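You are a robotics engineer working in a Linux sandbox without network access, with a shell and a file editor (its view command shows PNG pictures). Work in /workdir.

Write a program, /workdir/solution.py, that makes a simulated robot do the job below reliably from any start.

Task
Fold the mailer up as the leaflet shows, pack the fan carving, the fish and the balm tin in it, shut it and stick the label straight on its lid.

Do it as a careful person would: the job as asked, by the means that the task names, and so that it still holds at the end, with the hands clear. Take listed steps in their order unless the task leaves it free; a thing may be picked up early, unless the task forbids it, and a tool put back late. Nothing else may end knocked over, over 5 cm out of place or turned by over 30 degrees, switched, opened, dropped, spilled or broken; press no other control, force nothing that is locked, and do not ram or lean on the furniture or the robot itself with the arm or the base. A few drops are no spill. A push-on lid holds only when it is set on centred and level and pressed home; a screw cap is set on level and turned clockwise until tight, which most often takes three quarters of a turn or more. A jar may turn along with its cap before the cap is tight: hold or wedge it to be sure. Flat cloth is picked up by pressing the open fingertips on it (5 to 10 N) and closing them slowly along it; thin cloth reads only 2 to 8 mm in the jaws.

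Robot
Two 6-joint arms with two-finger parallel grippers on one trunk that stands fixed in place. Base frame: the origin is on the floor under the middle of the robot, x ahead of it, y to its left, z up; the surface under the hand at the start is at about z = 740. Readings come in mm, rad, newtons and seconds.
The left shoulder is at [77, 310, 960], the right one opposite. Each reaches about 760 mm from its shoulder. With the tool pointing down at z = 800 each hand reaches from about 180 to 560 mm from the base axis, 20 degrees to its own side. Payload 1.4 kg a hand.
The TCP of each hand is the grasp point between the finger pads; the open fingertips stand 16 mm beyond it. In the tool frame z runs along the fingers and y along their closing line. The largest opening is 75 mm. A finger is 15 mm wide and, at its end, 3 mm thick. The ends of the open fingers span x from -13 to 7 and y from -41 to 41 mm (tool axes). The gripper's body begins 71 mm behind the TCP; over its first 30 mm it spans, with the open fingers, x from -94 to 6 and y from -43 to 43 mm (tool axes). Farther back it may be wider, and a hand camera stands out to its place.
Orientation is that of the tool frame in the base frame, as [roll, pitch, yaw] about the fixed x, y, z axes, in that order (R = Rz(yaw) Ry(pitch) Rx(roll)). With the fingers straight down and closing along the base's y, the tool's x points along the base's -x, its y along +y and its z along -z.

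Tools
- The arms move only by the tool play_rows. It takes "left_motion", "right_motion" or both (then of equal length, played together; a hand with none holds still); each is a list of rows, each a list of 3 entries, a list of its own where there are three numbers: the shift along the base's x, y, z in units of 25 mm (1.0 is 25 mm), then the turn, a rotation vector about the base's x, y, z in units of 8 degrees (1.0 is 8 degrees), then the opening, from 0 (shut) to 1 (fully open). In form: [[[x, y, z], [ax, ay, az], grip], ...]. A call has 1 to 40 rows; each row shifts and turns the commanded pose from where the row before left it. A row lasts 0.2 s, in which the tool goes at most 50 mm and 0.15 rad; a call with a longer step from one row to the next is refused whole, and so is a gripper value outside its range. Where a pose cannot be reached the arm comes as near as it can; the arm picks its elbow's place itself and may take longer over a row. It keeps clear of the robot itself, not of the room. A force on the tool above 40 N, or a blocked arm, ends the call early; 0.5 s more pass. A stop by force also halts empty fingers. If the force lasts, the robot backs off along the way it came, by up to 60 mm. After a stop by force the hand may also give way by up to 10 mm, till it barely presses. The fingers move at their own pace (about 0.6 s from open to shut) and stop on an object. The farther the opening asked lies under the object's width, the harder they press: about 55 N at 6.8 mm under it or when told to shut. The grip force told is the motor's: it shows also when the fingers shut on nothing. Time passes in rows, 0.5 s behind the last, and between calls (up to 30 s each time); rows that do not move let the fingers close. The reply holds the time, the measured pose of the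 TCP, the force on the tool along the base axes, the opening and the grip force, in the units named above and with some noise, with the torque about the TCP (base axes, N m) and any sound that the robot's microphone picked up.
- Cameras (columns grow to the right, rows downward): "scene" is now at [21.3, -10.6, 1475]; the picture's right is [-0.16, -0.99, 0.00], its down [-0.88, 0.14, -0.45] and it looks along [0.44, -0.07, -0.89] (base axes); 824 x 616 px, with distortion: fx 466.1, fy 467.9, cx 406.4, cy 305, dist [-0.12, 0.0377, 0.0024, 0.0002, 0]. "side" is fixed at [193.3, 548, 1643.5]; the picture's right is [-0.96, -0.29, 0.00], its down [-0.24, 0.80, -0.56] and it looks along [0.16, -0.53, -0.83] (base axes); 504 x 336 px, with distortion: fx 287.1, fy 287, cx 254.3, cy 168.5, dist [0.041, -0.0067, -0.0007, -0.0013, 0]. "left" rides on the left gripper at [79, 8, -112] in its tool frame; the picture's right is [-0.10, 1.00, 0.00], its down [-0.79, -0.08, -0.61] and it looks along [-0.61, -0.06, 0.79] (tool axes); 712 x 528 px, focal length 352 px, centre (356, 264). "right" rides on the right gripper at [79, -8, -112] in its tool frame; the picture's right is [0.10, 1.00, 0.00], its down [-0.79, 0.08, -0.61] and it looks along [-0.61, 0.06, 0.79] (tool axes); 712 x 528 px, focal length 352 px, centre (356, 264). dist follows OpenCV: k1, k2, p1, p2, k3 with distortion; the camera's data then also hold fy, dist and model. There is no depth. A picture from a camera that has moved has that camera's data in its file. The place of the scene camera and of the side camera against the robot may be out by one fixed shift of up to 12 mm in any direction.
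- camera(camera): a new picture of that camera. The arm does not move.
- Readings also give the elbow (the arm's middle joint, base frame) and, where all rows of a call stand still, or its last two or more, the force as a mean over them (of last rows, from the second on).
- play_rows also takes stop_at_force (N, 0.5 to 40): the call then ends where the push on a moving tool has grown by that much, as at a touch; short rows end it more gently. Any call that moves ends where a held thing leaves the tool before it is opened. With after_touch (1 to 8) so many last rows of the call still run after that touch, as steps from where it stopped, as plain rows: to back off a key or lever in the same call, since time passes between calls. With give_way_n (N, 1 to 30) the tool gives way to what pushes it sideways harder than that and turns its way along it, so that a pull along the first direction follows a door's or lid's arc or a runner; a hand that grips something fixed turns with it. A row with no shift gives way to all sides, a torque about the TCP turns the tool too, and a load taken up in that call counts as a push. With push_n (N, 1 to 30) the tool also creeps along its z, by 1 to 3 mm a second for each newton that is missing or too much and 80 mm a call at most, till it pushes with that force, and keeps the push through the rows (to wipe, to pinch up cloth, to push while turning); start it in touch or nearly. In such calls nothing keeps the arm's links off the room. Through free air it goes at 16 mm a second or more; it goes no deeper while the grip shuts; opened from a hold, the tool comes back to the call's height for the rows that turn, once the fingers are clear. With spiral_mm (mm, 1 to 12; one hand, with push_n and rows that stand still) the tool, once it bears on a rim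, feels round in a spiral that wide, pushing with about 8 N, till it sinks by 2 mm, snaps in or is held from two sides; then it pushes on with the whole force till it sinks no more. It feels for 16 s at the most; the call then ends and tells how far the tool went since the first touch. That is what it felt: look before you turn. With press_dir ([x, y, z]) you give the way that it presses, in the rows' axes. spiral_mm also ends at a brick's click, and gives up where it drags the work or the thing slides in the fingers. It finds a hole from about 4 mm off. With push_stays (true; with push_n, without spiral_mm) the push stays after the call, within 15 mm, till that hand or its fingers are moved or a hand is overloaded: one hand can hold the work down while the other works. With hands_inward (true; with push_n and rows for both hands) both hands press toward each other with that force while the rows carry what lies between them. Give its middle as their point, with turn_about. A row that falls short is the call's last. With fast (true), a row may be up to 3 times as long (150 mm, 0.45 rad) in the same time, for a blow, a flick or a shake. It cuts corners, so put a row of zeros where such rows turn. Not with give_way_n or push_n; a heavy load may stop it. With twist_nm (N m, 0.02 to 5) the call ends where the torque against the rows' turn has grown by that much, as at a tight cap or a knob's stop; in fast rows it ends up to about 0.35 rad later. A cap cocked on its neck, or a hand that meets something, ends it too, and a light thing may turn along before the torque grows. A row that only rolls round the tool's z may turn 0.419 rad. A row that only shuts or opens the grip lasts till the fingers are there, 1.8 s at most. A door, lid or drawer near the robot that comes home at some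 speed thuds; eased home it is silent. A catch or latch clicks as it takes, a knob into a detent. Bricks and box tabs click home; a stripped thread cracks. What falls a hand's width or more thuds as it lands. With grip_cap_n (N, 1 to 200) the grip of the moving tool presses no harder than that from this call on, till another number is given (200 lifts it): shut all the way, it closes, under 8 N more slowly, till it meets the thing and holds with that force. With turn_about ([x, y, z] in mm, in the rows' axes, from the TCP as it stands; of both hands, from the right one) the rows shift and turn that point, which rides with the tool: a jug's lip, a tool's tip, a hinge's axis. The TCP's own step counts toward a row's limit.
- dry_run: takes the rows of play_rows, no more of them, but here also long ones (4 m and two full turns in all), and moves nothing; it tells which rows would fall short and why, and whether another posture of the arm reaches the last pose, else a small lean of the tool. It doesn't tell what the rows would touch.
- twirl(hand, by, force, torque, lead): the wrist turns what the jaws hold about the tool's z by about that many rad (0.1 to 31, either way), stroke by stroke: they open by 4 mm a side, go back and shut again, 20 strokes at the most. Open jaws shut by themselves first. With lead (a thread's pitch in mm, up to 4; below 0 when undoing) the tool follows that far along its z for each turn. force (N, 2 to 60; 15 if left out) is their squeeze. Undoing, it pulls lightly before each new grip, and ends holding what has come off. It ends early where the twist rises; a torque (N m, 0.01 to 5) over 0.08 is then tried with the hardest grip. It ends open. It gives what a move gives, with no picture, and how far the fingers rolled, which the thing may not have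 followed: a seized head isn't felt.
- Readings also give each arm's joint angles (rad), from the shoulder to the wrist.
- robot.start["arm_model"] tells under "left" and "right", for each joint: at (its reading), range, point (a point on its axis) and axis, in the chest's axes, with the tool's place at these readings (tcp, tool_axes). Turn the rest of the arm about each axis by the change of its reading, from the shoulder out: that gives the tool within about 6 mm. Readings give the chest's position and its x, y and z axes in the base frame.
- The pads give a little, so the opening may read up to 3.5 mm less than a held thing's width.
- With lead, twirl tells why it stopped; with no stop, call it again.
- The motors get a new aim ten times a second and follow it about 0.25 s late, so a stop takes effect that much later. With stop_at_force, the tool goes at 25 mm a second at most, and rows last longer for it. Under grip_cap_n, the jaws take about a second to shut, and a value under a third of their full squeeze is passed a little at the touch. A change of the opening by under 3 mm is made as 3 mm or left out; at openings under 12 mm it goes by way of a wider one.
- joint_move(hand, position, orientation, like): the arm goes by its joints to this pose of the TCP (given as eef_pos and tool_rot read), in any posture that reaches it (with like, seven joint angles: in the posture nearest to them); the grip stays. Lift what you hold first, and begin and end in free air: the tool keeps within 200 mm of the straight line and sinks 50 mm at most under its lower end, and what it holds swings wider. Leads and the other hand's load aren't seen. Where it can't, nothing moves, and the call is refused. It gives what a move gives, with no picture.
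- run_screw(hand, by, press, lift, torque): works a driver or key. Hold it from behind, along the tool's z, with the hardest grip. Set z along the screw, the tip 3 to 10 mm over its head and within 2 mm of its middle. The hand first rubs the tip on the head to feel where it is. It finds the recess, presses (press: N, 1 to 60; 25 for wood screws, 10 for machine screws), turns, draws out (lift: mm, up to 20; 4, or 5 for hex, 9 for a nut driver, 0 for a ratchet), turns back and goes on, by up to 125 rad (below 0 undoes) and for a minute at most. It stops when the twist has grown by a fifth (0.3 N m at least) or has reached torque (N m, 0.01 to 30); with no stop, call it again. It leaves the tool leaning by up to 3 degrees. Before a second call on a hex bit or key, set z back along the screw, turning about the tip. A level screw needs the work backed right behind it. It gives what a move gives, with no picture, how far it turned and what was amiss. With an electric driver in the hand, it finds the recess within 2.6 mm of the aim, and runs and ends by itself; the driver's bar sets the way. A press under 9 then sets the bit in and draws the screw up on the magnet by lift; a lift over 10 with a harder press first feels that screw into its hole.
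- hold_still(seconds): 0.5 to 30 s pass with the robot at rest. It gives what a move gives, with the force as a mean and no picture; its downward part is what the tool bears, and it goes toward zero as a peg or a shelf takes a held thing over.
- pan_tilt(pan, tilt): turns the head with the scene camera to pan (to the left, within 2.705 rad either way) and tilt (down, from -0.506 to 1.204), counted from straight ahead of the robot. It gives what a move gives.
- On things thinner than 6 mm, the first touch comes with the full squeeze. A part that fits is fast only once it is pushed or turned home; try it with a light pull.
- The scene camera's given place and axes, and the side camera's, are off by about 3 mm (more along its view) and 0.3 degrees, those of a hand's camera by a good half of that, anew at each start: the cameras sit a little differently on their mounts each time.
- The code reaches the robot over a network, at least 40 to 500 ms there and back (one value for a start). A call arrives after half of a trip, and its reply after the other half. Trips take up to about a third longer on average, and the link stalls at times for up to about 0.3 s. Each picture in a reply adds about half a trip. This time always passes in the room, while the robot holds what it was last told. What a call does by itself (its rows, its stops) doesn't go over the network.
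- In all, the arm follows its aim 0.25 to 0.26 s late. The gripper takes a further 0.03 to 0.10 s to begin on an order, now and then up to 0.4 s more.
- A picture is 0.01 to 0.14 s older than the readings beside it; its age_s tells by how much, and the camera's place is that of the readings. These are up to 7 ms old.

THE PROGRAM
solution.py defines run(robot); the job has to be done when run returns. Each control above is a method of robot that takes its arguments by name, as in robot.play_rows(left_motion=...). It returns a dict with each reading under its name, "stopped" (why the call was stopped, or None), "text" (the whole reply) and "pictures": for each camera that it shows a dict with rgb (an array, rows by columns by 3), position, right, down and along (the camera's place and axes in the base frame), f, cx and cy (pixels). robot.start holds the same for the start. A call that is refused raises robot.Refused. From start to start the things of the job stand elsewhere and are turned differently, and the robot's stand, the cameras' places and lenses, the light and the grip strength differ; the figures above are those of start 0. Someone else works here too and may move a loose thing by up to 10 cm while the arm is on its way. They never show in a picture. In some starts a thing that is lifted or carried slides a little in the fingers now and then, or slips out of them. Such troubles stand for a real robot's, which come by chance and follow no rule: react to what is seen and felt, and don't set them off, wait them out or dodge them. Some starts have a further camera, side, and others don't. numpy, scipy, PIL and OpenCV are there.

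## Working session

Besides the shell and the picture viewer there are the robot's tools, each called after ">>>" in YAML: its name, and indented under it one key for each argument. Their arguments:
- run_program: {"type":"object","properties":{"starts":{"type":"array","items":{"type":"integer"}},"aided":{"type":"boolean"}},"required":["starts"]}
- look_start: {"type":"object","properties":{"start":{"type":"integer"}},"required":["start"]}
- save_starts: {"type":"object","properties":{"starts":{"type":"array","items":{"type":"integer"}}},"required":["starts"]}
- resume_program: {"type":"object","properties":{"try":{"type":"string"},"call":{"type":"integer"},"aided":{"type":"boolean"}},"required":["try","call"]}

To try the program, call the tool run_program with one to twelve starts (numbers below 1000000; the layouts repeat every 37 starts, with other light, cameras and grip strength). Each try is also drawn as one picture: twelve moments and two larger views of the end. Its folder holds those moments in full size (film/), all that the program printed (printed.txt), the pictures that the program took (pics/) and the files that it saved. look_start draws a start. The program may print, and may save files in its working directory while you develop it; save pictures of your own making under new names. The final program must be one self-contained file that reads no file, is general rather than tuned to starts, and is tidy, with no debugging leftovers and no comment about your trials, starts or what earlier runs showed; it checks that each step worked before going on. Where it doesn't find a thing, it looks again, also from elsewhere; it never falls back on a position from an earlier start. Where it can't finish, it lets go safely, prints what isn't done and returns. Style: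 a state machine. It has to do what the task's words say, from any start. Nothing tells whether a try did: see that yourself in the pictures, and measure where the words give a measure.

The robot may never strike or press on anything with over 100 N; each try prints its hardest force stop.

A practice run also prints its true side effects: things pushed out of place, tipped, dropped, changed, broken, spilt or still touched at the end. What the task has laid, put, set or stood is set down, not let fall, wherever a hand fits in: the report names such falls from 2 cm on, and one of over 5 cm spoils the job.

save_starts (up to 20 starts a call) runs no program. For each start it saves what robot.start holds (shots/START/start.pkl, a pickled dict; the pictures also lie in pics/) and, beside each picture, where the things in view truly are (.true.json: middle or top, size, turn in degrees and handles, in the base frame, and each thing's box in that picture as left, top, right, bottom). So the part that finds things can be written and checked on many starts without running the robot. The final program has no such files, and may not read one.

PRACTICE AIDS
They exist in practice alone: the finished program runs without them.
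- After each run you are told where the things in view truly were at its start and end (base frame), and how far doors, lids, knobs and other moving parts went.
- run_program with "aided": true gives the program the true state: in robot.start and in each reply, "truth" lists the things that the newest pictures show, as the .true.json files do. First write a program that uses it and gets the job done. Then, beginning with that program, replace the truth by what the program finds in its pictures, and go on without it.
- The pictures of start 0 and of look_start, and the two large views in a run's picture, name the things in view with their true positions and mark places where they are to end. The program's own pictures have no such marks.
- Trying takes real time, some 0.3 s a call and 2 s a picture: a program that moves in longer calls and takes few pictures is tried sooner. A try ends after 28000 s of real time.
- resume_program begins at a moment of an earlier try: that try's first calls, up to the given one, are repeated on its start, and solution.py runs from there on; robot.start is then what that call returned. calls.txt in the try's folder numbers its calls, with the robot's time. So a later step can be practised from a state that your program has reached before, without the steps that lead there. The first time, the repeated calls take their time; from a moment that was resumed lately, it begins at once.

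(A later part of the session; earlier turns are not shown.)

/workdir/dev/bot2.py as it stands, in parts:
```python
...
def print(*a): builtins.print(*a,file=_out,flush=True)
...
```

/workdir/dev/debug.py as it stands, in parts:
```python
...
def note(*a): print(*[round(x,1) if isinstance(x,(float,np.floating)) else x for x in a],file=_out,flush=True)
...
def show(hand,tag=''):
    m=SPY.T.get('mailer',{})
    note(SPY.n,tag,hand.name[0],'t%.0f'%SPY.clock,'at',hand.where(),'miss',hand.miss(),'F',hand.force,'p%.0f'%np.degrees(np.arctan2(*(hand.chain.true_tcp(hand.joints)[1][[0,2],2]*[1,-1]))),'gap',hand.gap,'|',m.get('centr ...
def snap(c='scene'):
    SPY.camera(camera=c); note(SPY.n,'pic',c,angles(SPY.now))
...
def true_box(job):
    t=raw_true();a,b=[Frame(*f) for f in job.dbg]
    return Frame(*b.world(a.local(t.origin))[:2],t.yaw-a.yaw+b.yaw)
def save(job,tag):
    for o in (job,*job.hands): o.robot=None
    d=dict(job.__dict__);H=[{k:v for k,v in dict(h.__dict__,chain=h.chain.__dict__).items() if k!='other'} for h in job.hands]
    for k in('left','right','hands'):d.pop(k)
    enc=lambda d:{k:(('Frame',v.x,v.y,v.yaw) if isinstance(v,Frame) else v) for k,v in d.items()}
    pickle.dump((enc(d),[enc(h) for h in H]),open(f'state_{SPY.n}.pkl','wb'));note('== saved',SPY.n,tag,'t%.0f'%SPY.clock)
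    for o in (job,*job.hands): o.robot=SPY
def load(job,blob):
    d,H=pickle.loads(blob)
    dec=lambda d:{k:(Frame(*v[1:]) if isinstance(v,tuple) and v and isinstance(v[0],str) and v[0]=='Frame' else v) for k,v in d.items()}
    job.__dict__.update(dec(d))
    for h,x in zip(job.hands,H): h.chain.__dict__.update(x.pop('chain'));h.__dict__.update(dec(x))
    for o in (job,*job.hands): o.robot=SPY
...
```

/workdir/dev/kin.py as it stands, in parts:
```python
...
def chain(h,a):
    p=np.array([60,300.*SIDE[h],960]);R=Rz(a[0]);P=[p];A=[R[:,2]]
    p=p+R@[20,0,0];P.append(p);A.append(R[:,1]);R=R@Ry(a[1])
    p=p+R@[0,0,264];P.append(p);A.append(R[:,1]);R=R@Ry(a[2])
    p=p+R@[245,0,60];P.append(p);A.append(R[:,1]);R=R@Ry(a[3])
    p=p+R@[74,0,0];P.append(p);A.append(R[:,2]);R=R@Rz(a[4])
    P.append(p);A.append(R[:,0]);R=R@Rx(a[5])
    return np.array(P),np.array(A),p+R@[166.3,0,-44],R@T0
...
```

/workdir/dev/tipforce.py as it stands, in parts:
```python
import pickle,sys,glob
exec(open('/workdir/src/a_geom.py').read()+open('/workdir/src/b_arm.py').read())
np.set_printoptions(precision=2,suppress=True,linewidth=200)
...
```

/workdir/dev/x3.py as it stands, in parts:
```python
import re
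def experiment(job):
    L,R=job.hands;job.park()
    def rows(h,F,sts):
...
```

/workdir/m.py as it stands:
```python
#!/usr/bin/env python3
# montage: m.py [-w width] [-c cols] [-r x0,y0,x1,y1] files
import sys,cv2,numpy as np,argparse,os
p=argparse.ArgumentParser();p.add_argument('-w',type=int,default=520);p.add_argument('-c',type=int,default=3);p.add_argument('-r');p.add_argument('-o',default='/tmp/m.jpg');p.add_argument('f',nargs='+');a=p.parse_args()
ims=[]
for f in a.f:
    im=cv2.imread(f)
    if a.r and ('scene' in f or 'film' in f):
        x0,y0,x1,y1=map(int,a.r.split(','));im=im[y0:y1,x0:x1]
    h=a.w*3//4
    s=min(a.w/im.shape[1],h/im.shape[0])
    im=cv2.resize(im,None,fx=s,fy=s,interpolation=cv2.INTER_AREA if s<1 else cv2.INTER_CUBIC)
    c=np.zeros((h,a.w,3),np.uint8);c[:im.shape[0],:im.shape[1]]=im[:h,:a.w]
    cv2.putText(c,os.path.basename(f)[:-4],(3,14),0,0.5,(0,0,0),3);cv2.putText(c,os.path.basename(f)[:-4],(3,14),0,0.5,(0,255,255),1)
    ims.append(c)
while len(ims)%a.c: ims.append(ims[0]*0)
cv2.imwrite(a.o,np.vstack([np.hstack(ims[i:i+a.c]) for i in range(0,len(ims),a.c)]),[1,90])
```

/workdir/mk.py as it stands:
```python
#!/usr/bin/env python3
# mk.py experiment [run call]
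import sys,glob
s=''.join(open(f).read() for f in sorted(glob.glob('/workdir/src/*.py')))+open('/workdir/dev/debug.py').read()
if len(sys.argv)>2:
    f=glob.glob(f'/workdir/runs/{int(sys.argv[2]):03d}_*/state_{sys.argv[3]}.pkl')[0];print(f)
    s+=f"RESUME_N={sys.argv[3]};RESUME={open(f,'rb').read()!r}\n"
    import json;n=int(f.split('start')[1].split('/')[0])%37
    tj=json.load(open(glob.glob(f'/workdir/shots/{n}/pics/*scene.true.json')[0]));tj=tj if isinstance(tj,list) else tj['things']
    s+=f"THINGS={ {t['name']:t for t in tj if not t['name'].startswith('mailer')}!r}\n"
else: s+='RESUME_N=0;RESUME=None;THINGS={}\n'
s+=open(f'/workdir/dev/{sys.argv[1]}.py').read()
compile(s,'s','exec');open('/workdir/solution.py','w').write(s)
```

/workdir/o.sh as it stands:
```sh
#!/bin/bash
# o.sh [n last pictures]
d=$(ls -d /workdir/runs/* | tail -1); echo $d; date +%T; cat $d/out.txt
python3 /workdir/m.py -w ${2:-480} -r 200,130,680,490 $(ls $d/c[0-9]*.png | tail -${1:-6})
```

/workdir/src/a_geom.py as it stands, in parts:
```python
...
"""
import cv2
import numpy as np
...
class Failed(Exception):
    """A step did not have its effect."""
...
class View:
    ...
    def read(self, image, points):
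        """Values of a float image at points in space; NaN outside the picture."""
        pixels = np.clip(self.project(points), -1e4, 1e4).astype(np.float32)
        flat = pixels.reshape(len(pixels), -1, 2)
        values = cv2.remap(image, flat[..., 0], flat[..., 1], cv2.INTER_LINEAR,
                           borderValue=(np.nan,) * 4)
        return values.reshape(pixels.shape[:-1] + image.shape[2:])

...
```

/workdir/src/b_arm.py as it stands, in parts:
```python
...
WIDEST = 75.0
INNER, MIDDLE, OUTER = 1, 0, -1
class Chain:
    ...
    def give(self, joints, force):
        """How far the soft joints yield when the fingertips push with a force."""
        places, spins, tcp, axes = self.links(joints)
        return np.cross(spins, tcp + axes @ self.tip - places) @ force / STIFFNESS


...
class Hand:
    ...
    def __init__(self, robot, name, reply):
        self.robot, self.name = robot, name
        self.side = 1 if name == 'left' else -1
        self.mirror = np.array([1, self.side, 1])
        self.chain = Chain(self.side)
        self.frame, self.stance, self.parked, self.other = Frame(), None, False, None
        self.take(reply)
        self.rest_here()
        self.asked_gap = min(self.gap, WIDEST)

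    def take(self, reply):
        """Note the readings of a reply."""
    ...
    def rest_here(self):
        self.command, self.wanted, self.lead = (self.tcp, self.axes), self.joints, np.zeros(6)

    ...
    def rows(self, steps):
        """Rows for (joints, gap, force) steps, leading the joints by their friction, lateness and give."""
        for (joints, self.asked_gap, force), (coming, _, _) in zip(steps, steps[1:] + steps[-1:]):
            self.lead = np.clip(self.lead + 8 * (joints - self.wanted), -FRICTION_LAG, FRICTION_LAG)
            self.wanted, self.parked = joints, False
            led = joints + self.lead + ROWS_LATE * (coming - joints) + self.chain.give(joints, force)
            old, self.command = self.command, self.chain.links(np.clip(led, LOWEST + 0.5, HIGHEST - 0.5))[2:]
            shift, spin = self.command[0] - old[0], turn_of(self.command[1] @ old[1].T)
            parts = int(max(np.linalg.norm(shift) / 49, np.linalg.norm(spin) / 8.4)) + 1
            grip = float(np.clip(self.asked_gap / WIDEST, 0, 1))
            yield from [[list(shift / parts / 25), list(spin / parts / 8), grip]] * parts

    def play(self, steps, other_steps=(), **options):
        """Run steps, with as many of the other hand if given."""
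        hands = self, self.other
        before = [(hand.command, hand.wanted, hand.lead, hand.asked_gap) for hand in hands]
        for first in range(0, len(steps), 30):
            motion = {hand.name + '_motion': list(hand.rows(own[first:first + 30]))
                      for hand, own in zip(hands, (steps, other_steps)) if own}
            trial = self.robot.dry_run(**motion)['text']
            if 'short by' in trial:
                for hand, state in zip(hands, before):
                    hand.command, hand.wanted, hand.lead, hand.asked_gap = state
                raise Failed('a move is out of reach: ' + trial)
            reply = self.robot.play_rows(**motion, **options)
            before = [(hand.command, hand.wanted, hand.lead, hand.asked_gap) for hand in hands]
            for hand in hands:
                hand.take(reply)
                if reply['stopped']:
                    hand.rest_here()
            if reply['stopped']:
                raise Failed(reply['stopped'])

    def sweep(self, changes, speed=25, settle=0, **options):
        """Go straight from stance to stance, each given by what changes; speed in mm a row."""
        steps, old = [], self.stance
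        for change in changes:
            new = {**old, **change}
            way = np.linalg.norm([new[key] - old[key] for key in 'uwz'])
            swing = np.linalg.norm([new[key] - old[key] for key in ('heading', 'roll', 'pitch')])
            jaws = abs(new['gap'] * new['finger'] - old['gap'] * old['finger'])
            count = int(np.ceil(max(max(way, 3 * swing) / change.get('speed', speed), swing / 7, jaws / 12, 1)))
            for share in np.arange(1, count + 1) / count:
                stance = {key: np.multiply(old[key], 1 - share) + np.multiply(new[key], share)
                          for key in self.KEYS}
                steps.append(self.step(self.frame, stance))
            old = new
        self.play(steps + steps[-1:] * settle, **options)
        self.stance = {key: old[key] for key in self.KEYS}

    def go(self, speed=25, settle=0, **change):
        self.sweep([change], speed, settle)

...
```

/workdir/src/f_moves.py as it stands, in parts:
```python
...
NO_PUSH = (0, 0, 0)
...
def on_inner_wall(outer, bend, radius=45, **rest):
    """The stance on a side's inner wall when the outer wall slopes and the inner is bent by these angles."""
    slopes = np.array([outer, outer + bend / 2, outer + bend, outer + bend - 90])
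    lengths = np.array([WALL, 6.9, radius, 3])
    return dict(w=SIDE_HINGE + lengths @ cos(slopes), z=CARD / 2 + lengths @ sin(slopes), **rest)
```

```bash
cd /workdir && ./o.sh 3
```

```text
/workdir/runs/042_start28
11:39:06
256 pic scene Rbe=89 Rfe=84 Rt=4 B=85 Ri=35 Li=32 F=88
258 down l t310 at [-13.7 250.2  21.3] miss [-3.7  0.2 -0.7] F [0.1 0.9 2.5] p24 gap 0.0 | [366.0, -107.0, 742.0] -90.0 1 Rbe=89 Li=32 Rfe=84 Lt=6 Rt=4 B=85 Ri=35 F=88
260  l t311 at [ -9.1 230.8  22.3] miss [ 0.9 -0.2  0.3] F [-3.   0.7  1.5] p25 gap 0.0 | [366.0, -107.0, 742.0] -90.0 1 Rbe=89 Li=32 Rfe=84 Lt=7 Rt=4 B=85 Ri=35
262  l t312 at [ -8.6 211.9  44.7] miss [ 1.4 -0.1  0.7] F [-0.3  0.9 -4.2] p25 gap 0.0 | [366.0, -107.0, 742.0] -90.0 1 Rbe=89 Li=43 Rfe=84 Lt=11 Rt=4 Lo=4 B=85 Ri=35
264  l t314 at [ -8.9 191.2  63.9] miss [1.1 1.3 0.1] F [-0.3  2.1 -4.2] p25 gap 0.0 | [366.0, -107.0, 742.0] -90.0 1 Rbe=89 Li=51 Rfe=84 Lt=14 Rt=4 Lo=11 B=85 Lfe=83
266  l t315 at [ -9.3 162.3  88.1] miss [ 0.7  2.8 -0.9] F [ 0.4  1.9 -2.1] p25 gap 0.0 | [366.0, -107.0, 742.0] -90.0 1 Rbe=89 Li=60 Rfe=84 Lt=18 Rt=4 Lo=24 Lfe=83 B=85
268  l t317 at [-10.  129.3 103. ] miss [ 0.   3.5 -1.7] F [-1.3  1.8 -0.1] p25 gap 0.0 | [366.0, -107.0, 742.0] -90.0 1 Rbe=89 Li=66 Rfe=84 Lt=20 Lfe=83 Rt=4 Lo=37
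270  l t318 at [ -9.5  90.3 107.5] miss [ 0.5  1.4 -0.4] F [-4.1  3.8  0.1] p25 gap 0.0 | [366.0, -107.0, 742.0] -90.0 1 Rbe=89 Li=66 Rfe=84 Lt=20 Lfe=86 Lo=59 Rt=4 Lbe=84
272  l t320 at [-8.7 53.7 99. ] miss [1.3 0.7 0.7] F [-4.   3.4  2.4] p25 gap 0.0 | [366.0, -107.0, 742.0] -90.0 1 Rbe=89 Li=66 Rfe=84 Lt=19 Lfe=88 Lo=80 Rt=4 Lbe=88
273 pic scene Rbe=89 Li=66 Rfe=84 Lt=19 Lfe=88 Lo=80 Rt=4 Lbe=88
274 pic left Rbe=89 Li=66 Rfe=84 Lt=19 Lfe=88 Lo=80 Rt=4 Lbe=88
== saved 274 up t320
```

View /tmp/m.jpg

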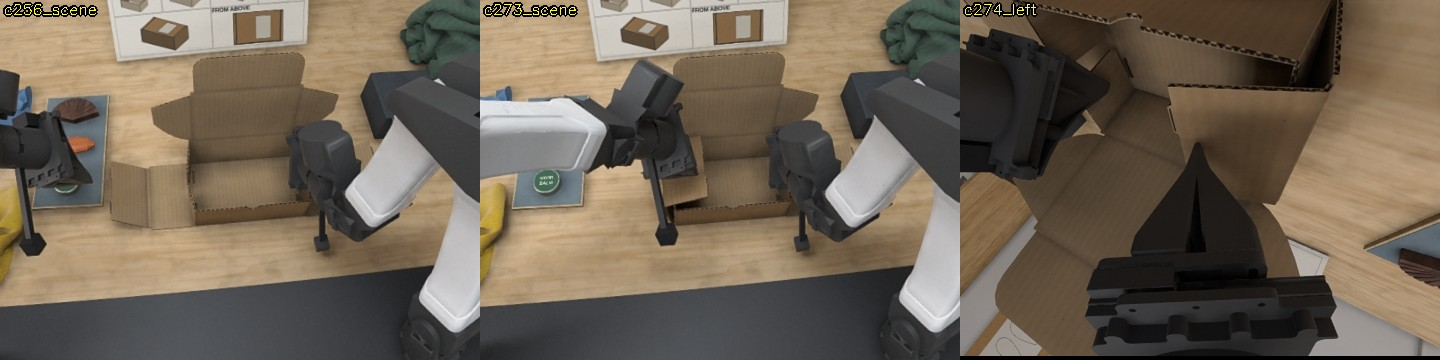

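```bash
cd /workdir && cat > dev/x7.py <<'E'
def experiment(job):
    L,R=job.hands;b=true_box(job)
    L.sweep([on_inner_wall(86,84,56,roll=5),dict(gap=74)],speed=10);show(L,'open')
    for a in (100,112,125,140,155,170,180):
        c=on_inner_wall(89,a,54,roll=3);c['gap']=float(np.clip(np.interp(a,(100,125),(112,101))-c['w'],0,74))
        L.sweep([c],speed=8);show(L,a)
    snap();snap('left');save(job,'down')
    L.sweep([dict(finger=MIDDLE,w=95,gap=8)]);show(L)
    L.go(gap=0);show(L)
    L.go(gap=40);show(L);L.go(z=120);show(L);snap();snap('left');save(job,'side')
E
./mk.py x7 42 274
```

```text
/workdir/runs/042_start28/state_274.pkl
```

>>> resume_program:
  try: "042_start28"
  call: 274
  aided: true

```text
start 28: the program ran to its end; ended at 333 s after 15 calls; force stops 0; side effects: parcel right front ear is still touched; parcel right back ear is still touched; parcel left side is still touched; parcel left inner is still touched; picture: runs/043_start28/film.png
truly, at the start (base frame, mm): mailer middle [341.0, -122.0, 741.0], turned -86.0 degrees; fan carving middle [563.0, 209.0, 757.0], turned -92.0 degrees; mailer inside top [345.0, -122.0, 743.0], turned -86.0 degrees; fish middle [483.0, 213.0, 757.0], turned -92.0 degrees; balm tin middle [403.0, 215.0, 757.0], turned -92.0 degrees; label middle [462.0, -435.0, 815.0], turned -90.0 degrees; mailer front wall middle [243.0, -130.0, 741.0], turned to 0.0 degrees (shut 90.0, open 0.0); mailer back wall middle [439.0, -115.0, 741.0], turned to -0.0 degrees (shut 90.0, open 0.0); mailer right outer wall middle [351.0, -257.0, 741.0], turned to 0.0 degrees (shut 90.0, open 0.0); mailer left outer wall middle [331.0, 12.0, 741.0], turned to 0.0 degrees (shut 90.0, open 0.0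); yellow duster middle [308.0, 366.0, 758.0], its own corners [[218.0, 404.0, 741.0], [199.0, 359.0, 741.0], [398.0, 365.0, 741.0], [348.0, 435.0, 743.0]], 31% lying open; mailer right front ear middle [253.0, -252.0, 741.0], turned to -0.0 degrees (shut 90.0, open 0.0); mailer left front ear middle [235.0, -7.0, 741.0], turned to -0.0 degrees (shut 90.0, open 0.0); mailer right back ear middle [446.0, -238.0, 741.0], turned to 0.0 degrees (shut 90.0, open 0.0); mailer left back ear middle [428.0, 7.0, 741.0], turned to 0.0 degrees (shut 90.0, open 0.0); mailer right wall top middle [354.0, -297.0, 741.0], turned to 0.0 degrees (shut 90.0, open 0.0)
truly, at the end (base frame, mm): mailer middle [366.0, -107.0, 742.0], turned -91.0 degrees; fan carving middle [563.0, 209.0, 757.0], turned -92.0 degrees; mailer inside top [370.0, -107.0, 743.0], turned -91.0 degrees; fish middle [483.0, 213.0, 757.0], turned -92.0 degrees; balm tin middle [403.0, 215.0, 757.0], turned -92.0 degrees; label middle [462.0, -435.0, 815.0], turned -90.0 degrees; mailer left front ear middle [332.0, -12.0, 778.0], turned to 89.9 degrees (shut 90.0, open 0.0); mailer left inner wall middle [367.0, -23.0, 785.0], turned to 128.1 degrees (shut 90.0, open 0.0); mailer right back ear middle [402.0, -203.0, 779.0], turned to 89.1 degrees (shut 90.0, open 0.0); mailer left outer wall middle [367.0, -9.0, 778.0], turned to 90.3 degrees (shut 90.0, open 0.0); mailer left wall top middle [367.0, -11.0, 818.0], turned to 36.2 degrees (shut 90.0, open 0.0); mailer left back ear middle [404.0, -13.0, 779.0], turned to 89.9 degrees (shut 90.0, open 0.0); mailer right front ear middle [329.0, -205.0, 778.0], turned to 83.6 degrees (shut 90.0, open 0.0); mailer right outer wall middle [364.0, -242.0, 742.0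], turned to 0.1 degrees (shut 90.0, open 0.0); mailer right wall top middle [364.0, -282.0, 742.0], turned to 3.7 degrees (shut 90.0, open 0.0); mailer front wall middle [303.0, -106.0, 778.0], turned to 87.8 degrees (shut 90.0, open 0.0)
truly, parts that move: mailer front wall turns from 90 (shut) to 0 (open) degrees: 0 at the start, 0 to 87.8 on the way, 87.8 at the end; mailer back wall turns from 90 (shut) to 0 (open) degrees: -0 at the start, -0 to 84.8 on the way, 84.7 at the end; mailer right outer wall turns from 90 (shut) to 0 (open) degrees: 0 at the start, 0 to 0.1 on the way, 0.1 at the end; mailer left outer wall turns from 90 (shut) to 0 (open) degrees: 0 at the start, 0 to 90.3 on the way, 90.3 at the end; mailer right front ear turns from 90 (shut) to 0 (open) degrees: -0 at the start, -0 to 83.9 on the way, 83.6 at the end; mailer left front ear turns from 90 (shut) to 0 (open) degrees: -0 at the start, -0 to 89.9 on the way, 89.9 at the end; mailer right back ear turns from 90 (shut) to 0 (open) degrees: 0 at the start, 0 to 89.2 on the way, 89.1 at the end; mailer left back ear turns from 90 (shut) to 0 (open) degrees: 0 at the start, 0 to 89.9 on the way, 89.9 at the end
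```

```bash
cd /workdir && ./o.sh 4
```

```text
/workdir/runs/043_start28
11:41:43
276 open l t324 at [-8.4 40.1 93.8] miss [ 1.6 -4.3  1.4] F [ 3.2 -4.3  0.7] p22 gap 74.4 | [366.0, -107.0, 742.0] -90.0 0 Rbe=89 Li=71 Lt=19 Rfe=84 Lfe=89 Lo=81 Lbe=88 Rt=4
278 100 l t326 at [-7.9 37.7 78.6] miss [ 2.1 -2.8  5.2] F [-4.   4.7  5.7] p23 gap 71.0 | [366.0, -107.0, 742.0] -90.0 0 Rbe=89 Li=80 Lt=20 Rfe=84 Lfe=89 Lo=83 Lbe=88 Rt=4
280 112 l t327 at [-8.1 41.1 63.7] miss [ 1.9 -1.2  1.9] F [-3.3  3.8  1.8] p22 gap 64.0 | [366.0, -107.0, 742.0] -90.0 0 Rbe=89 Li=92 Lt=20 Lfe=89 Lo=87 Rfe=84 Lbe=89 Rt=4 F=88
282 125 l t328 at [-7.5 46.3 52.1] miss [ 2.5 -0.7  2.1] F [ 0.2 -0.3  3.2] p22 gap 53.6 | [366.0, -107.0, 742.0] -90.0 0 Li=103 Rbe=89 Lt=20 Lfe=90 Lo=90 Rfe=84 Lbe=90 F=88 Rt=4
284 140 l t330 at [-8.2 55.2 39.1] miss [ 1.8 -0.1  1. ] F [-4.1  3.4  3.3] p22 gap 45.9 | [366.0, -107.0, 742.0] -91.0 0 Li=120 Rbe=89 Lfe=89 Lo=87 Lt=18 Rfe=84 Lbe=89 F=88 Rt=4
286 155 l t331 at [-8.3 66.1 30.3] miss [ 1.7 -0.3  1.5] F [-1.9  0.9  4. ] p22 gap 34.4 | [366.0, -107.0, 742.0] -91.0 0 Li=133 Rbe=89 Lfe=90 Lo=90 Lt=18 Rfe=84 Lbe=90 Rt=4 F=88
  STOP 288 stopped in row 2 (left hand): the held thing left the tool; the commanded pose is now the measured one
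Traceback (most recent call last):
  File "solution.py", line 801, in run
    try: experiment(job)
         ~~~~~~~~~~^^^^^
  File "solution.py", line 817, in experiment
    L.sweep([c],speed=8);show(L,a)
    ~~~~~~~^^^^^^^^^^^^^
  File "solution.py", line 284, in sweep
    self.play(steps + steps[-1:] * settle, **options)
    ~~~~~~~~~^^^^^^^^^^^^^^^^^^^^^^^^^^^^^^^^^^^^^^^^
  File "solution.py", line 787, in play
    _play(h,steps,other,**o)
    ~~~~~^^^^^^^^^^^^^^^^^^^
  File "solution.py", line 268, in play
    raise Failed(reply['stopped'])
<run_path>.Failed: stopped in row 2 (left hand): the held thing left the tool; the commanded pose is now the measured one

289 pic scene Lfe=90 Li=128 Rbe=89 Lo=90 Lt=36 Lbe=90 Rfe=84 Rt=4 F=88
```

View /tmp/m.jpg

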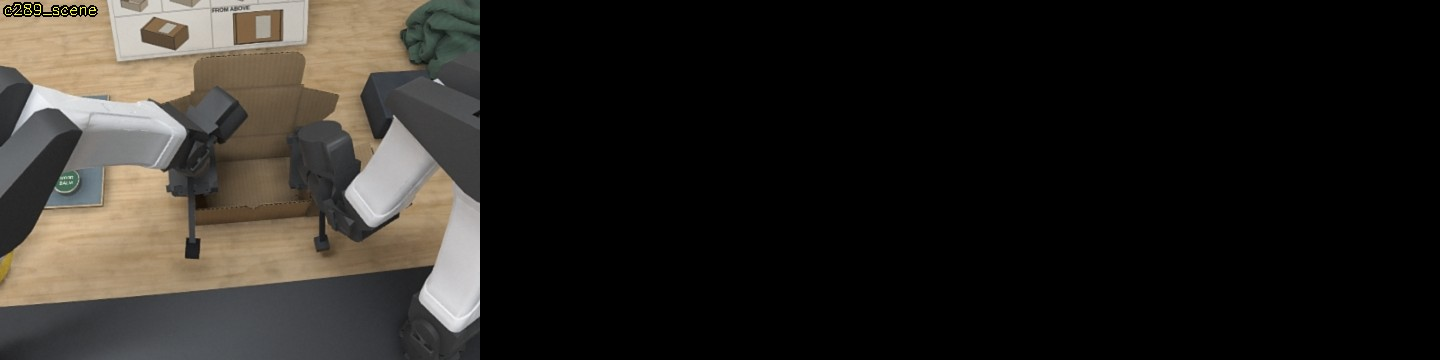

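```bash
cd /workdir && python3 - <<'E'
import pickle
L=pickle.load(open('runs/043_start28/log.pkl','rb'))
for n,k,r in L[-4:]:
    if k=='play_rows': print(n,r['text'][:900],'\n')
E
```

```text
284 clock: 329.8
left_eef_pos: [351.3, -20.9, 790.8]
left_tool_rot: [-3.103, 0.342, -3.13]
left_wrist_force: [-4.1, 3.4, 3.3]
left_moment: [0.04, -0.06, 0.05]
left_finger_gap: 45.9
left_finger_force: 0.7
left_joint angles: [0.848, 0.677, 0.0, 1.684, 0.522, 1.803, 0.824]
left_elbow: [182.9, 161.0, 1166.0]
right_eef_pos: [381.0, -199.0, 792.7]
right_tool_rot: [3.007, 0.986, 3.018]
right_wrist_force: [1.1, -1.7, 10.9]
right_moment: [0.01, 0.9, 0.06]
right_finger_gap: 2.2
right_finger_force: 51.6
right_joint angles: [0.424, 0.342, 0.0, 2.813, -0.97, 1.892, 0.309]
right_elbow: [158.9, -255.1, 1209.1]
left joints allow a turn about the tool's z of: [2.967, -1.222]
chest position: [-0.0, -0.1, 960.1]
chest axes: [[1.0, 0.0, 0.0001], [0.0, 1.0, -0.0001], [-0.0001, 0.0001, 1.0]]
head pan, tilt: [-0.099, 1.08] 

286 clock: 330.9
left_eef_pos: [351.3, -15.9, 782.2]
left_tool_rot: [-3.098, 0.34, -3.13]
left_wrist_force: [-1.9, 0.9, 4.0]
left_moment: [-0.02, -0.02, 0.04]
left_finger_gap: 34.4
left_finger_force: 0.7
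left_joint angles: [0.84, 0.681, 0.0, 1.719, 0.48, 1.796, 0.815]
left_elbow: [184.0, 160.9, 1165.0]
right_eef_pos: [381.0, -199.1, 792.7]
right_tool_rot: [3.007, 0.986, 3.018]
right_wrist_force: [1.3, -0.7, 10.8]
right_moment: [0.06, 0.9, 0.08]
right_finger_gap: 2.2
right_finger_force: 50.9
right_joint angles: [0.424, 0.342, 0.0, 2.813, -0.97, 1.892, 0.309]
right_elbow: [158.9, -255.1, 1209.1]
left joints allow a turn about the tool's z of: [2.967, -1.222]
chest position: [-0.0, -0.1, 960.1]
chest axes: [[1.0, 0.0, 0.0001], [0.0, 1.0, 0.0], [-0.0001, 0.0, 1.0]]
head pan, tilt: [-0.099, 1.08] 

288 clock: 332.6
left_eef_pos: [351.8, -10.8, 778.8]
left_tool_rot: [-3.098, 0.349, -3.131]
left_wrist_force: [-1.1, 1.4, -0.1]
left_moment: [-0.01, -0.08, 0.01]
left_finger_gap: 21.8
left_finger_force: 1.3
left_joint angles: [0.833, 0.674, 0.0, 1.751, 0.449, 1.799, 0.805]
left_elbow: [184.0, 163.1, 1165.8]
right_eef_pos: [381.7, -199.2, 793.5]
right_tool_rot: [3.006, 0.991, 3.011]
right_wrist_force: [-0.9, -0.1, 7.3]
right_moment: [0.08, 1.12, 0.02]
right_finger_gap: 2.2
right_finger_force: 50.8
right_joint angles: [0.424, 0.342, 0.0, 2.812, -0.972, 1.899, 0.309]
right_elbow: [158.9, -255.1, 1209.1]
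left joints allow a turn about the tool's z of: [2.967, -1.222]
chest position: [-0.1, -0.1, 960.1]
chest axes: [[1.0, 0.0, 0.0002], [0.0, 1.0, 0.0], [-0.0002, 0.0, 1.0]]
head pan, tilt: [-0.099, 1.08]
stopped in row 2 (left hand): the held thing left the tool; the commanded pose is now the meas 
```

```bash
cd /workdir && cat > dev/x7.py <<'E'
def probe(): note(SPY.dry_run(right_motion=[[[0,0,60],[0,0,0],0]])['text'][:170])
def experiment(job):
    L,R=job.hands;b=true_box(job)
    L.sweep([on_inner_wall(86,84,56,roll=5),dict(gap=74)],speed=10);show(L,'open');probe()
    for a in (100,112,125,140,155,170,180):
        c=on_inner_wall(89,a,54,roll=3);c['gap']=float(np.clip(np.interp(a,(100,125),(112,101))-c['w'],0,74))
        try: L.sweep([c],speed=8)
        except Failed: probe();note(R.command[0]);L.sweep([c],speed=8)
        if a>150: show(L,a)
    snap('left');save(job,'down')
    for c in (dict(finger=MIDDLE,w=95,gap=8),dict(gap=0),dict(gap=40),dict(z=120)):
        try: L.sweep([c])
        except Failed: L.sweep([c])
        show(L)
    snap();snap('left');save(job,'side')
E
./mk.py x7 42 274
```

```text
/workdir/runs/042_start28/state_274.pkl
```

>>> resume_program:
  try: "042_start28"
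  call: 274
  aided: true

```text
start 28: the program ran to its end; ended at 342 s after 31 calls; force stops 0; side effects: parcel right back ear is still touched; parcel right front ear is still touched; picture: runs/044_start28/film.png
truly, at the start (base frame, mm): mailer middle [341.0, -122.0, 741.0], turned -86.0 degrees; fan carving middle [563.0, 209.0, 757.0], turned -92.0 degrees; mailer inside top [345.0, -122.0, 743.0], turned -86.0 degrees; fish middle [483.0, 213.0, 757.0], turned -92.0 degrees; balm tin middle [403.0, 215.0, 757.0], turned -92.0 degrees; label middle [462.0, -435.0, 815.0], turned -90.0 degrees; mailer front wall middle [243.0, -130.0, 741.0], turned to 0.0 degrees (shut 90.0, open 0.0); mailer back wall middle [439.0, -115.0, 741.0], turned to -0.0 degrees (shut 90.0, open 0.0); mailer right outer wall middle [351.0, -257.0, 741.0], turned to 0.0 degrees (shut 90.0, open 0.0); mailer left outer wall middle [331.0, 12.0, 741.0], turned to 0.0 degrees (shut 90.0, open 0.0); yellow duster middle [308.0, 366.0, 758.0], its own corners [[218.0, 404.0, 741.0], [199.0, 359.0, 741.0], [398.0, 365.0, 741.0], [348.0, 435.0, 743.0]], 31% lying open; mailer right front ear middle [253.0, -252.0, 741.0], turned to -0.0 degrees (shut 90.0, open 0.0); mailer left front ear middle [235.0, -7.0, 741.0], turned to -0.0 degrees (shut 90.0, open 0.0); mailer right back ear middle [446.0, -238.0, 741.0], turned to 0.0 degrees (shut 90.0, open 0.0); mailer left back ear middle [428.0, 7.0, 741.0], turned to 0.0 degrees (shut 90.0, open 0.0); mailer right wall top middle [354.0, -297.0, 741.0], turned to 0.0 degrees (shut 90.0, open 0.0)
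truly, at the end (base frame, mm): mailer middle [366.0, -105.0, 742.0], turned -90.0 degrees; fan carving middle [563.0, 209.0, 757.0], turned -92.0 degrees; mailer inside top [370.0, -105.0, 744.0], turned -90.0 degrees; fish middle [483.0, 213.0, 757.0], turned -92.0 degrees; balm tin middle [403.0, 215.0, 757.0], turned -92.0 degrees; label middle [462.0, -435.0, 815.0], turned -90.0 degrees; mailer right back ear middle [402.0, -200.0, 780.0], turned to 88.9 degrees (shut 90.0, open 0.0); mailer right front ear middle [329.0, -203.0, 779.0], turned to 83.4 degrees (shut 90.0, open 0.0); mailer left inner wall middle [366.0, 9.0, 822.0], turned to 74.2 degrees (shut 90.0, open 0.0); mailer right outer wall middle [365.0, -240.0, 742.0], turned to 0.3 degrees (shut 90.0, open 0.0); mailer left wall top middle [366.0, 40.0, 803.0], turned to 27.8 degrees (shut 90.0, open 0.0); mailer right wall top middle [365.0, -279.0, 743.0], turned to 3.7 degrees (shut 90.0, open 0.0); mailer left front ear middle [330.0, -7.0, 779.0], turned to 84.2 degrees (shut 90.0, open 0.0); mailer left lid wing middle [440.0, 9.0, 876.0], turned to 0.1 degrees (shut 90.0, open 0.0); mailer right lid wing middle [439.0, -220.0, 875.0], turned to 0.1 degrees (shut 90.0, open 0.0); mailer back wall middle [431.0, -105.0, 779.0], turned to 84.3 degrees (shut 90.0, open 0.0)
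truly, parts that move: mailer front wall turns from 90 (shut) to 0 (open) degrees: 0 at the start, 0 to 87.8 on the way, 87.8 at the end; mailer back wall turns from 90 (shut) to 0 (open) degrees: -0 at the start, -0 to 84.3 on the way, 84.3 at the end; mailer right outer wall turns from 90 (shut) to 0 (open) degrees: 0 at the start, 0 to 0.3 on the way, 0.3 at the end; mailer left outer wall turns from 90 (shut) to 0 (open) degrees: 0 at the start, 0 to 90.4 on the way, 89.3 at the end; mailer right front ear turns from 90 (shut) to 0 (open) degrees: -0 at the start, -0 to 83.8 on the way, 83.4 at the end; mailer left front ear turns from 90 (shut) to 0 (open) degrees: -0 at the start, -0 to 90 on the way, 84.2 at the end; mailer right back ear turns from 90 (shut) to 0 (open) degrees: 0 at the start, 0 to 89.1 on the way, 88.9 at the end; mailer left back ear turns from 90 (shut) to 0 (open) degrees: 0 at the start, 0 to 90 on the way, 89.5 at the end
```

```bash
cd /workdir && ./o.sh 4
```

```text
/workdir/runs/044_start28
11:44:18
276 open l t324 at [-8.4 40.2 93.9] miss [ 1.6 -4.2  1.5] F [ 3.8 -5.1  0.1] p22 gap 74.4 | [366.0, -107.0, 742.0] -90.0 0 Rbe=89 Li=71 Lt=19 Rfe=84 Lfe=89 Lo=81 Lbe=88 Rt=4
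right hand would fall short: row 1 (row 1: joint 4 at its end (1 is at the shoulder); short by 1018.0 mm and 0.0 rad; no clear posture reaches the last pose from here)
287 155 l t332 at [-8.  65.4 30.1] miss [ 2.  -1.   1.3] F [ 0.7 -0.4  3.3] p22 gap 34.8 | [366.0, -107.0, 742.0] -91.0 0 Li=133 Rbe=89 Lfe=90 Lo=90 Lt=17 Lbe=90 Rfe=84 Rt=4 F=88
  STOP 289 stopped in row 2 (left hand): the held thing left the tool; the commanded pose is now the measured one
right hand would fall short: row 1 (row 1: joint 4 at its end (1 is at the shoulder); short by 1010.0 mm and 0.0 rad; no clear posture reaches the last pose from here)
[ 381.7 -199.2  793.5]
292 170 l t335 at [-7.7 77.4 25.4] miss [ 2.3 -2.   2.8] F [-1.4  2.3  3.8] p23 gap 22.2 | [366.0, -107.0, 742.0] -91.0 0 Li=128 Lfe=90 Rbe=89 Lo=90 Lt=37 Lbe=90 Rfe=84 Rt=4 F=88
  NEAR 294 left card 10 step 1/2 finger left inner
294 180 l t336 at [-7.4 86.4 23.9] miss [ 2.6 -2.2  3.3] F [ 1.9 -3.   5.2] p23 gap 13.3 | [366.0, -107.0, 742.0] -91.0 0 Lfe=90 Lo=90 Li=125 Rbe=89 Lt=49 Lbe=90 Rfe=84 Rt=4
295 pic left Lfe=90 Lo=90 Li=124 Rbe=89 Lt=50 Lbe=90 Rfe=84 Rt=4
== saved 295 down t336
  NEAR 297 left card 10 step 0/2 finger left inner
297  l t338 at [-7.2 94.6 22.7] miss [ 2.8 -0.4  2.2] F [-2.4  0.8  2. ] p23 gap 9.6 | [366.0, -107.0, 742.0] -90.0 0 Lo=90 Lfe=90 Li=123 Rbe=89 Lt=56 Lbe=90 Rfe=84 Rt=4
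299  l t339 at [-7.6 96.3 22.9] miss [2.4 1.3 2.3] F [ 0.9 -3.   2.4] p23 gap 8.9 | [366.0, -106.0, 742.0] -90.0 0 Lo=90 Lfe=90 Li=121 Rbe=89 Lt=58 Lbe=90 Rfe=84 Rt=4
301  l t340 at [-8.8 94.  22.7] miss [ 1.2 -1.   2.1] F [-2.9  2.   1.5] p22 gap 39.6 | [366.0, -105.0, 742.0] -90.0 0 Lfe=90 Lo=89 Rbe=89 Li=117 Lt=44 Lbe=90 Rfe=84 Rt=4
303  l t341 at [ -9.5  92.3 119.2] miss [ 0.5 -2.7 -0.8] F [ 0.7 -0.6 -2.1] p22 gap 39.6 | [366.0, -105.0, 742.0] -90.0 1 Rbe=89 Rfe=83 Li=74 Lt=28 Rt=4 Lfe=84 B=84
304 pic scene Rbe=89 Rfe=83 Li=74 Lt=28 Rt=4 Lfe=84 B=84
305 pic left Rbe=89 Rfe=83 Li=74 Lt=28 Rt=4 Lfe=84 B=84
== saved 305 side t341
```

View /tmp/m.jpg

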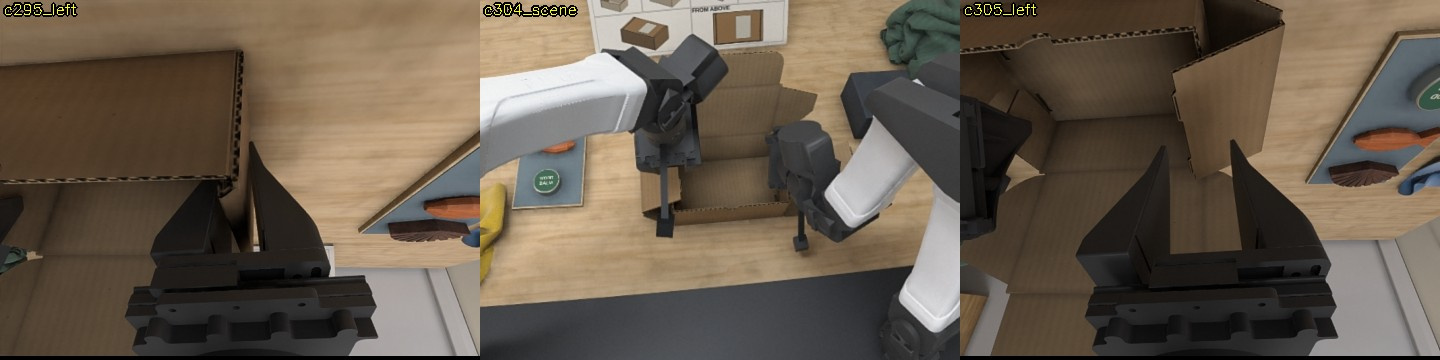

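```bash
cd /workdir && python3 - <<'E'
s=open('src/b_arm.py').read()
old=s[s.index('    def play(self'):s.index('    def sweep(self')]
new='''    def play(self, steps, other_steps=(), **options):
        """Run steps, with as many of the other hand if given."""
        hands = self, self.other
        while steps:
            before = [(hand.command, hand.wanted, hand.lead, hand.asked_gap, hand.asked_force) for hand in hands]
            motion = {hand.name + '_motion': list(hand.rows(own[:30]))
                      for hand, own in zip(hands, (steps, other_steps)) if own}
            trial = self.robot.dry_run(**motion)['text']
            if 'short by' in trial:
                for hand, state in zip(hands, before):
                    hand.command, hand.wanted, hand.lead, hand.asked_gap, hand.asked_force = state
                raise Failed('a move is out of reach: ' + trial)
            reply = self.robot.play_rows(**motion, **options)
            stop, standing = reply['stopped'], (self.other.wanted, self.other.asked_gap, self.other.asked_force)
            for hand in hands:
                hand.take(reply)
                if stop:
                    hand.rest_here()
            if not stop:
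                steps, other_steps = steps[30:], other_steps[30:]
            elif 'left the tool' in stop and not any(hand.laden and hand.name + ' hand' in stop for hand in hands):
                done = min(int(re.search(r'row (\\d+)', stop)[1]), len(steps) - 1)
                steps, other_steps = steps[done:], (other_steps or [standing] * len(steps))[done:]
            else:
                raise Failed(stop)

    @property
    def laden(self):
        return self.asked_gap == 0

'''
s=s.replace(old,new).replace("for (joints, self.asked_gap, force), (coming","for (joints, self.asked_gap, self.asked_force), (coming").replace("self.chain.give(joints, force)","self.chain.give(joints, self.asked_force)").replace("self.asked_gap = min(self.gap, WIDEST)","self.asked_gap, self.asked_force = min(self.gap, WIDEST), np.zeros(3)")
open('src/b_arm.py','w').write(s)
s=open('src/a_geom.py').read().replace("import cv2","import re\n\nimport cv2");open('src/a_geom.py','w').write(s)
E
cat > dev/x7.py <<'E'
def experiment(job):
    L,R=job.hands;b=true_box(job);R.go()
    L.sweep([dict(finger=MIDDLE,w=92,gap=28),dict(z=35),dict(u=25,pitch=42,roll=0,z=30)],speed=10);show(L)
    L.sweep([dict(w=95,gap=11,z=25)],settle=2);show(L)
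    for z in (18,14,10): L.go(z=z);show(L)
    save(job,'palm');snap('left')
    for f in (5,10,15,20,25): L.go(z=8,push=(0,0,-f));show(L,f)
    L.go(gap=0);show(L)
    L.go(gap=40);show(L);L.go(z=120,push=NO_PUSH);show(L);snap();snap('left');save(job,'side')
E
./mk.py x7 44 295
```

```text
/workdir/runs/044_start28/state_295.pkl
```

>>> resume_program:
  try: "044_start28"
  call: 295
  aided: true

```text
start 28: the program ran to its end; ended at 350 s after 22 calls; force stops 1, the hardest at 40 N; side effects: parcel right back ear is still touched; parcel left side is still touched; parcel left inner is still touched; parcel right front ear is still touched; parcel left roll is still touched; picture: runs/045_start28/film.png
truly, at the start (base frame, mm): mailer middle [341.0, -122.0, 741.0], turned -86.0 degrees; fan carving middle [563.0, 209.0, 757.0], turned -92.0 degrees; mailer inside top [345.0, -122.0, 743.0], turned -86.0 degrees; fish middle [483.0, 213.0, 757.0], turned -92.0 degrees; balm tin middle [403.0, 215.0, 757.0], turned -92.0 degrees; label middle [462.0, -435.0, 815.0], turned -90.0 degrees; mailer front wall middle [243.0, -130.0, 741.0], turned to 0.0 degrees (shut 90.0, open 0.0); mailer back wall middle [439.0, -115.0, 741.0], turned to -0.0 degrees (shut 90.0, open 0.0); mailer right outer wall middle [351.0, -257.0, 741.0], turned to 0.0 degrees (shut 90.0, open 0.0); mailer left outer wall middle [331.0, 12.0, 741.0], turned to 0.0 degrees (shut 90.0, open 0.0); yellow duster middle [308.0, 366.0, 758.0], its own corners [[218.0, 404.0, 741.0], [199.0, 359.0, 741.0], [398.0, 365.0, 741.0], [348.0, 435.0, 743.0]], 31% lying open; mailer right front ear middle [253.0, -252.0, 741.0], turned to -0.0 degrees (shut 90.0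, open 0.0); mailer left front ear middle [235.0, -7.0, 741.0], turned to -0.0 degrees (shut 90.0, open 0.0); mailer right back ear middle [446.0, -238.0, 741.0], turned to 0.0 degrees (shut 90.0, open 0.0); mailer left back ear middle [428.0, 7.0, 741.0], turned to 0.0 degrees (shut 90.0, open 0.0); mailer right wall top middle [354.0, -297.0, 741.0], turned to 0.0 degrees (shut 90.0, open 0.0)
truly, at the end (base frame, mm): mailer middle [366.0, -107.0, 741.0], turned -91.0 degrees; fan carving middle [563.0, 209.0, 757.0], turned -92.0 degrees; mailer inside top [370.0, -107.0, 743.0], turned -91.0 degrees; fish middle [483.0, 213.0, 757.0], turned -92.0 degrees; balm tin middle [403.0, 215.0, 757.0], turned -92.0 degrees; label middle [462.0, -435.0, 815.0], turned -90.0 degrees; mailer left outer wall middle [368.0, -9.0, 778.0], turned to 90.0 degrees (shut 90.0, open 0.0); mailer left inner wall middle [368.0, -16.0, 781.0], turned to 109.7 degrees (shut 90.0, open 0.0); mailer right back ear middle [402.0, -203.0, 779.0], turned to 89.4 degrees (shut 90.0, open 0.0); mailer left back ear middle [405.0, -13.0, 779.0], turned to 89.6 degrees (shut 90.0, open 0.0); mailer left wall top middle [368.0, -12.0, 816.0], turned to 69.1 degrees (shut 90.0, open 0.0); mailer left front ear middle [333.0, -12.0, 778.0], turned to 89.6 degrees (shut 90.0, open 0.0); mailer right front ear middle [329.0, -205.0, 778.0], turned to 83.9 degrees (shut 90.0, open 0.0); mailer right outer wall middle [364.0, -242.0, 742.0], turned to 0.1 degrees (shut 90.0, open 0.0); mailer right wall top middle [363.0, -282.0, 742.0], turned to 3.7 degrees (shut 90.0, open 0.0); mailer right lid wing middle [439.0, -223.0, 874.0], turned to 0.1 degrees (shut 90.0, open 0.0)
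truly, parts that move: mailer front wall turns from 90 (shut) to 0 (open) degrees: 0 at the start, 0 to 87.8 on the way, 87.8 at the end; mailer back wall turns from 90 (shut) to 0 (open) degrees: -0 at the start, -0 to -0 on the way, -0 at the end; mailer right outer wall turns from 90 (shut) to 0 (open) degrees: 0 at the start, 0 to 0.1 on the way, 0.1 at the end; mailer left outer wall turns from 90 (shut) to 0 (open) degrees: 0 at the start, 0 to 90.4 on the way, 90 at the end; mailer right front ear turns from 90 (shut) to 0 (open) degrees: -0 at the start, -0 to 84 on the way, 83.9 at the end; mailer left front ear turns from 90 (shut) to 0 (open) degrees: -0 at the start, -0 to 90 on the way, 89.6 at the end; mailer right back ear turns from 90 (shut) to 0 (open) degrees: 0 at the start, 0 to 89.4 on the way, 89.4 at the end; mailer left back ear turns from 90 (shut) to 0 (open) degrees: 0 at the start, 0 to 90 on the way, 89.6 at the end
```

```bash
cd /workdir && ./o.sh 4
```

```text
/workdir/runs/045_start28
11:47:46
  NEAR 297 right card 8 step 0/1 cam right front ear
  NEAR 299 left card 10 step 10/11 cam left front ear
299  l t340 at [21.2 89.4 28.9] miss [-3.8 -2.6 -1.1] F [-0.2 -0.4  2.6] p41 gap 27.8 | [366.0, -107.0, 741.0] -91.0 0 Li=124 Lo=90 Rbe=89 Lbe=90 Lt=37 Lfe=90 Rfe=84 Rt=4
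  NEAR 301 left card 9 step 0/3 finger left inner
301  l t342 at [23.5 94.7 26.9] miss [-1.5 -0.3  1.9] F [-5.1 -1.2  9. ] p42 gap 11.5 | [366.0, -107.0, 741.0] -91.0 0 Li=123 Lo=90 Rbe=89 Lbe=90 Lt=53 Lfe=90 Rfe=84 Rt=4
  NEAR 303 left card 9 step 0/1 finger left inner
  STOP 303 stopped in row 1 (left hand): the held thing left the tool; the commanded pose is now the measured one
305  l t344 at [25.4 94.5 20.8] miss [ 0.4 -0.5  2.8] F [-5.   4.8 10.4] p42 gap 10.7 | [366.0, -107.0, 741.0] -91.0 0 Lo=90 Li=121 Rbe=89 Lbe=90 Lt=57 Lfe=90 Rfe=84 Rt=4
  NEAR 307 left card 9 step 0/1 cam left front ear
307  l t345 at [25.4 95.2 19.5] miss [0.4 0.2 5.5] F [-6.1  2.2 19.3] p42 gap 10.7 | [366.0, -107.0, 741.0] -91.0 0 Lo=90 Li=117 Rbe=89 Lbe=90 Lt=62 Lfe=90 Rfe=84 Rt=4
  NEAR 309 left card 9 step 0/1 cam left front ear
309  l t346 at [25.7 95.3 18.2] miss [0.7 0.3 8.2] F [-9.4  6.1 27.2] p43 gap 10.7 | [366.0, -107.0, 741.0] -91.0 0 Lo=90 Li=110 Rbe=89 Lbe=90 Lt=69 Lfe=90 Rfe=84 Rt=4
== saved 309 palm t346
310 pic left Lo=90 Li=110 Rbe=89 Lbe=90 Lt=69 Lfe=90 Rfe=84 Rt=4
  NEAR 312 left card 8 step 0/1 cam left front ear
312 5 l t347 at [24.6 96.8 14. ] miss [-0.4  1.8  6. ] F [-9.   2.8 30.5] p42 gap 10.7 | [366.0, -107.0, 741.0] -91.0 0 Lo=90 Li=109 Rbe=89 Lbe=90 Lt=70 Lfe=90 Rfe=84 Rt=4
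  NEAR 314 left card 8 step 0/1 cam left front ear
314 10 l t348 at [24.1 97.2 12.7] miss [-0.9  2.2  4.7] F [-13.1   7.3  34.1] p42 gap 10.7 | [366.0, -107.0, 741.0] -91.0 0 Lo=90 Li=109 Rbe=89 Lbe=90 Lt=70 Lfe=90 Rfe=84 Rt=4
  NEAR 316 left card 8 step 0/1 cam left front ear
  STOP 316 stopped in row 1 (left hand): the force on the tool passed its limit at 40 N (the readings are from after the stop); the commanded pose is now the measured one
Traceback (most recent call last):
  File "solution.py", line 812, in run
    try: experiment(job)
         ~~~~~~~~~~^^^^^
  File "solution.py", line 829, in experiment
    for f in (5,10,15,20,25): L.go(z=8,push=(0,0,-f));show(L,f)
                              ~~~~^^^^^^^^^^^^^^^^^^^
  File "solution.py", line 299, in go
    self.sweep([change], speed, settle)
    ~~~~~~~~~~^^^^^^^^^^^^^^^^^^^^^^^^^
  File "solution.py", line 295, in sweep
    self.play(steps + steps[-1:] * settle, **options)
    ~~~~~~~~~^^^^^^^^^^^^^^^^^^^^^^^^^^^^^^^^^^^^^^^^
  File "solution.py", line 798, in play
    _play(h,steps,other,**o)
    ~~~~~^^^^^^^^^^^^^^^^^^^
  File "solution.py", line 275, in play
    raise Failed(stop)
<run_path>.Failed: stopped in row 1 (left hand): the force on the tool passed its limit at 40 N (the readings are from after the stop); the commanded pose is now the measured one

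317 pic scene Lo=90 Li=110 Rbe=89 Lbe=90 Lt=69 Lfe=90 Rfe=84 Rt=4
```

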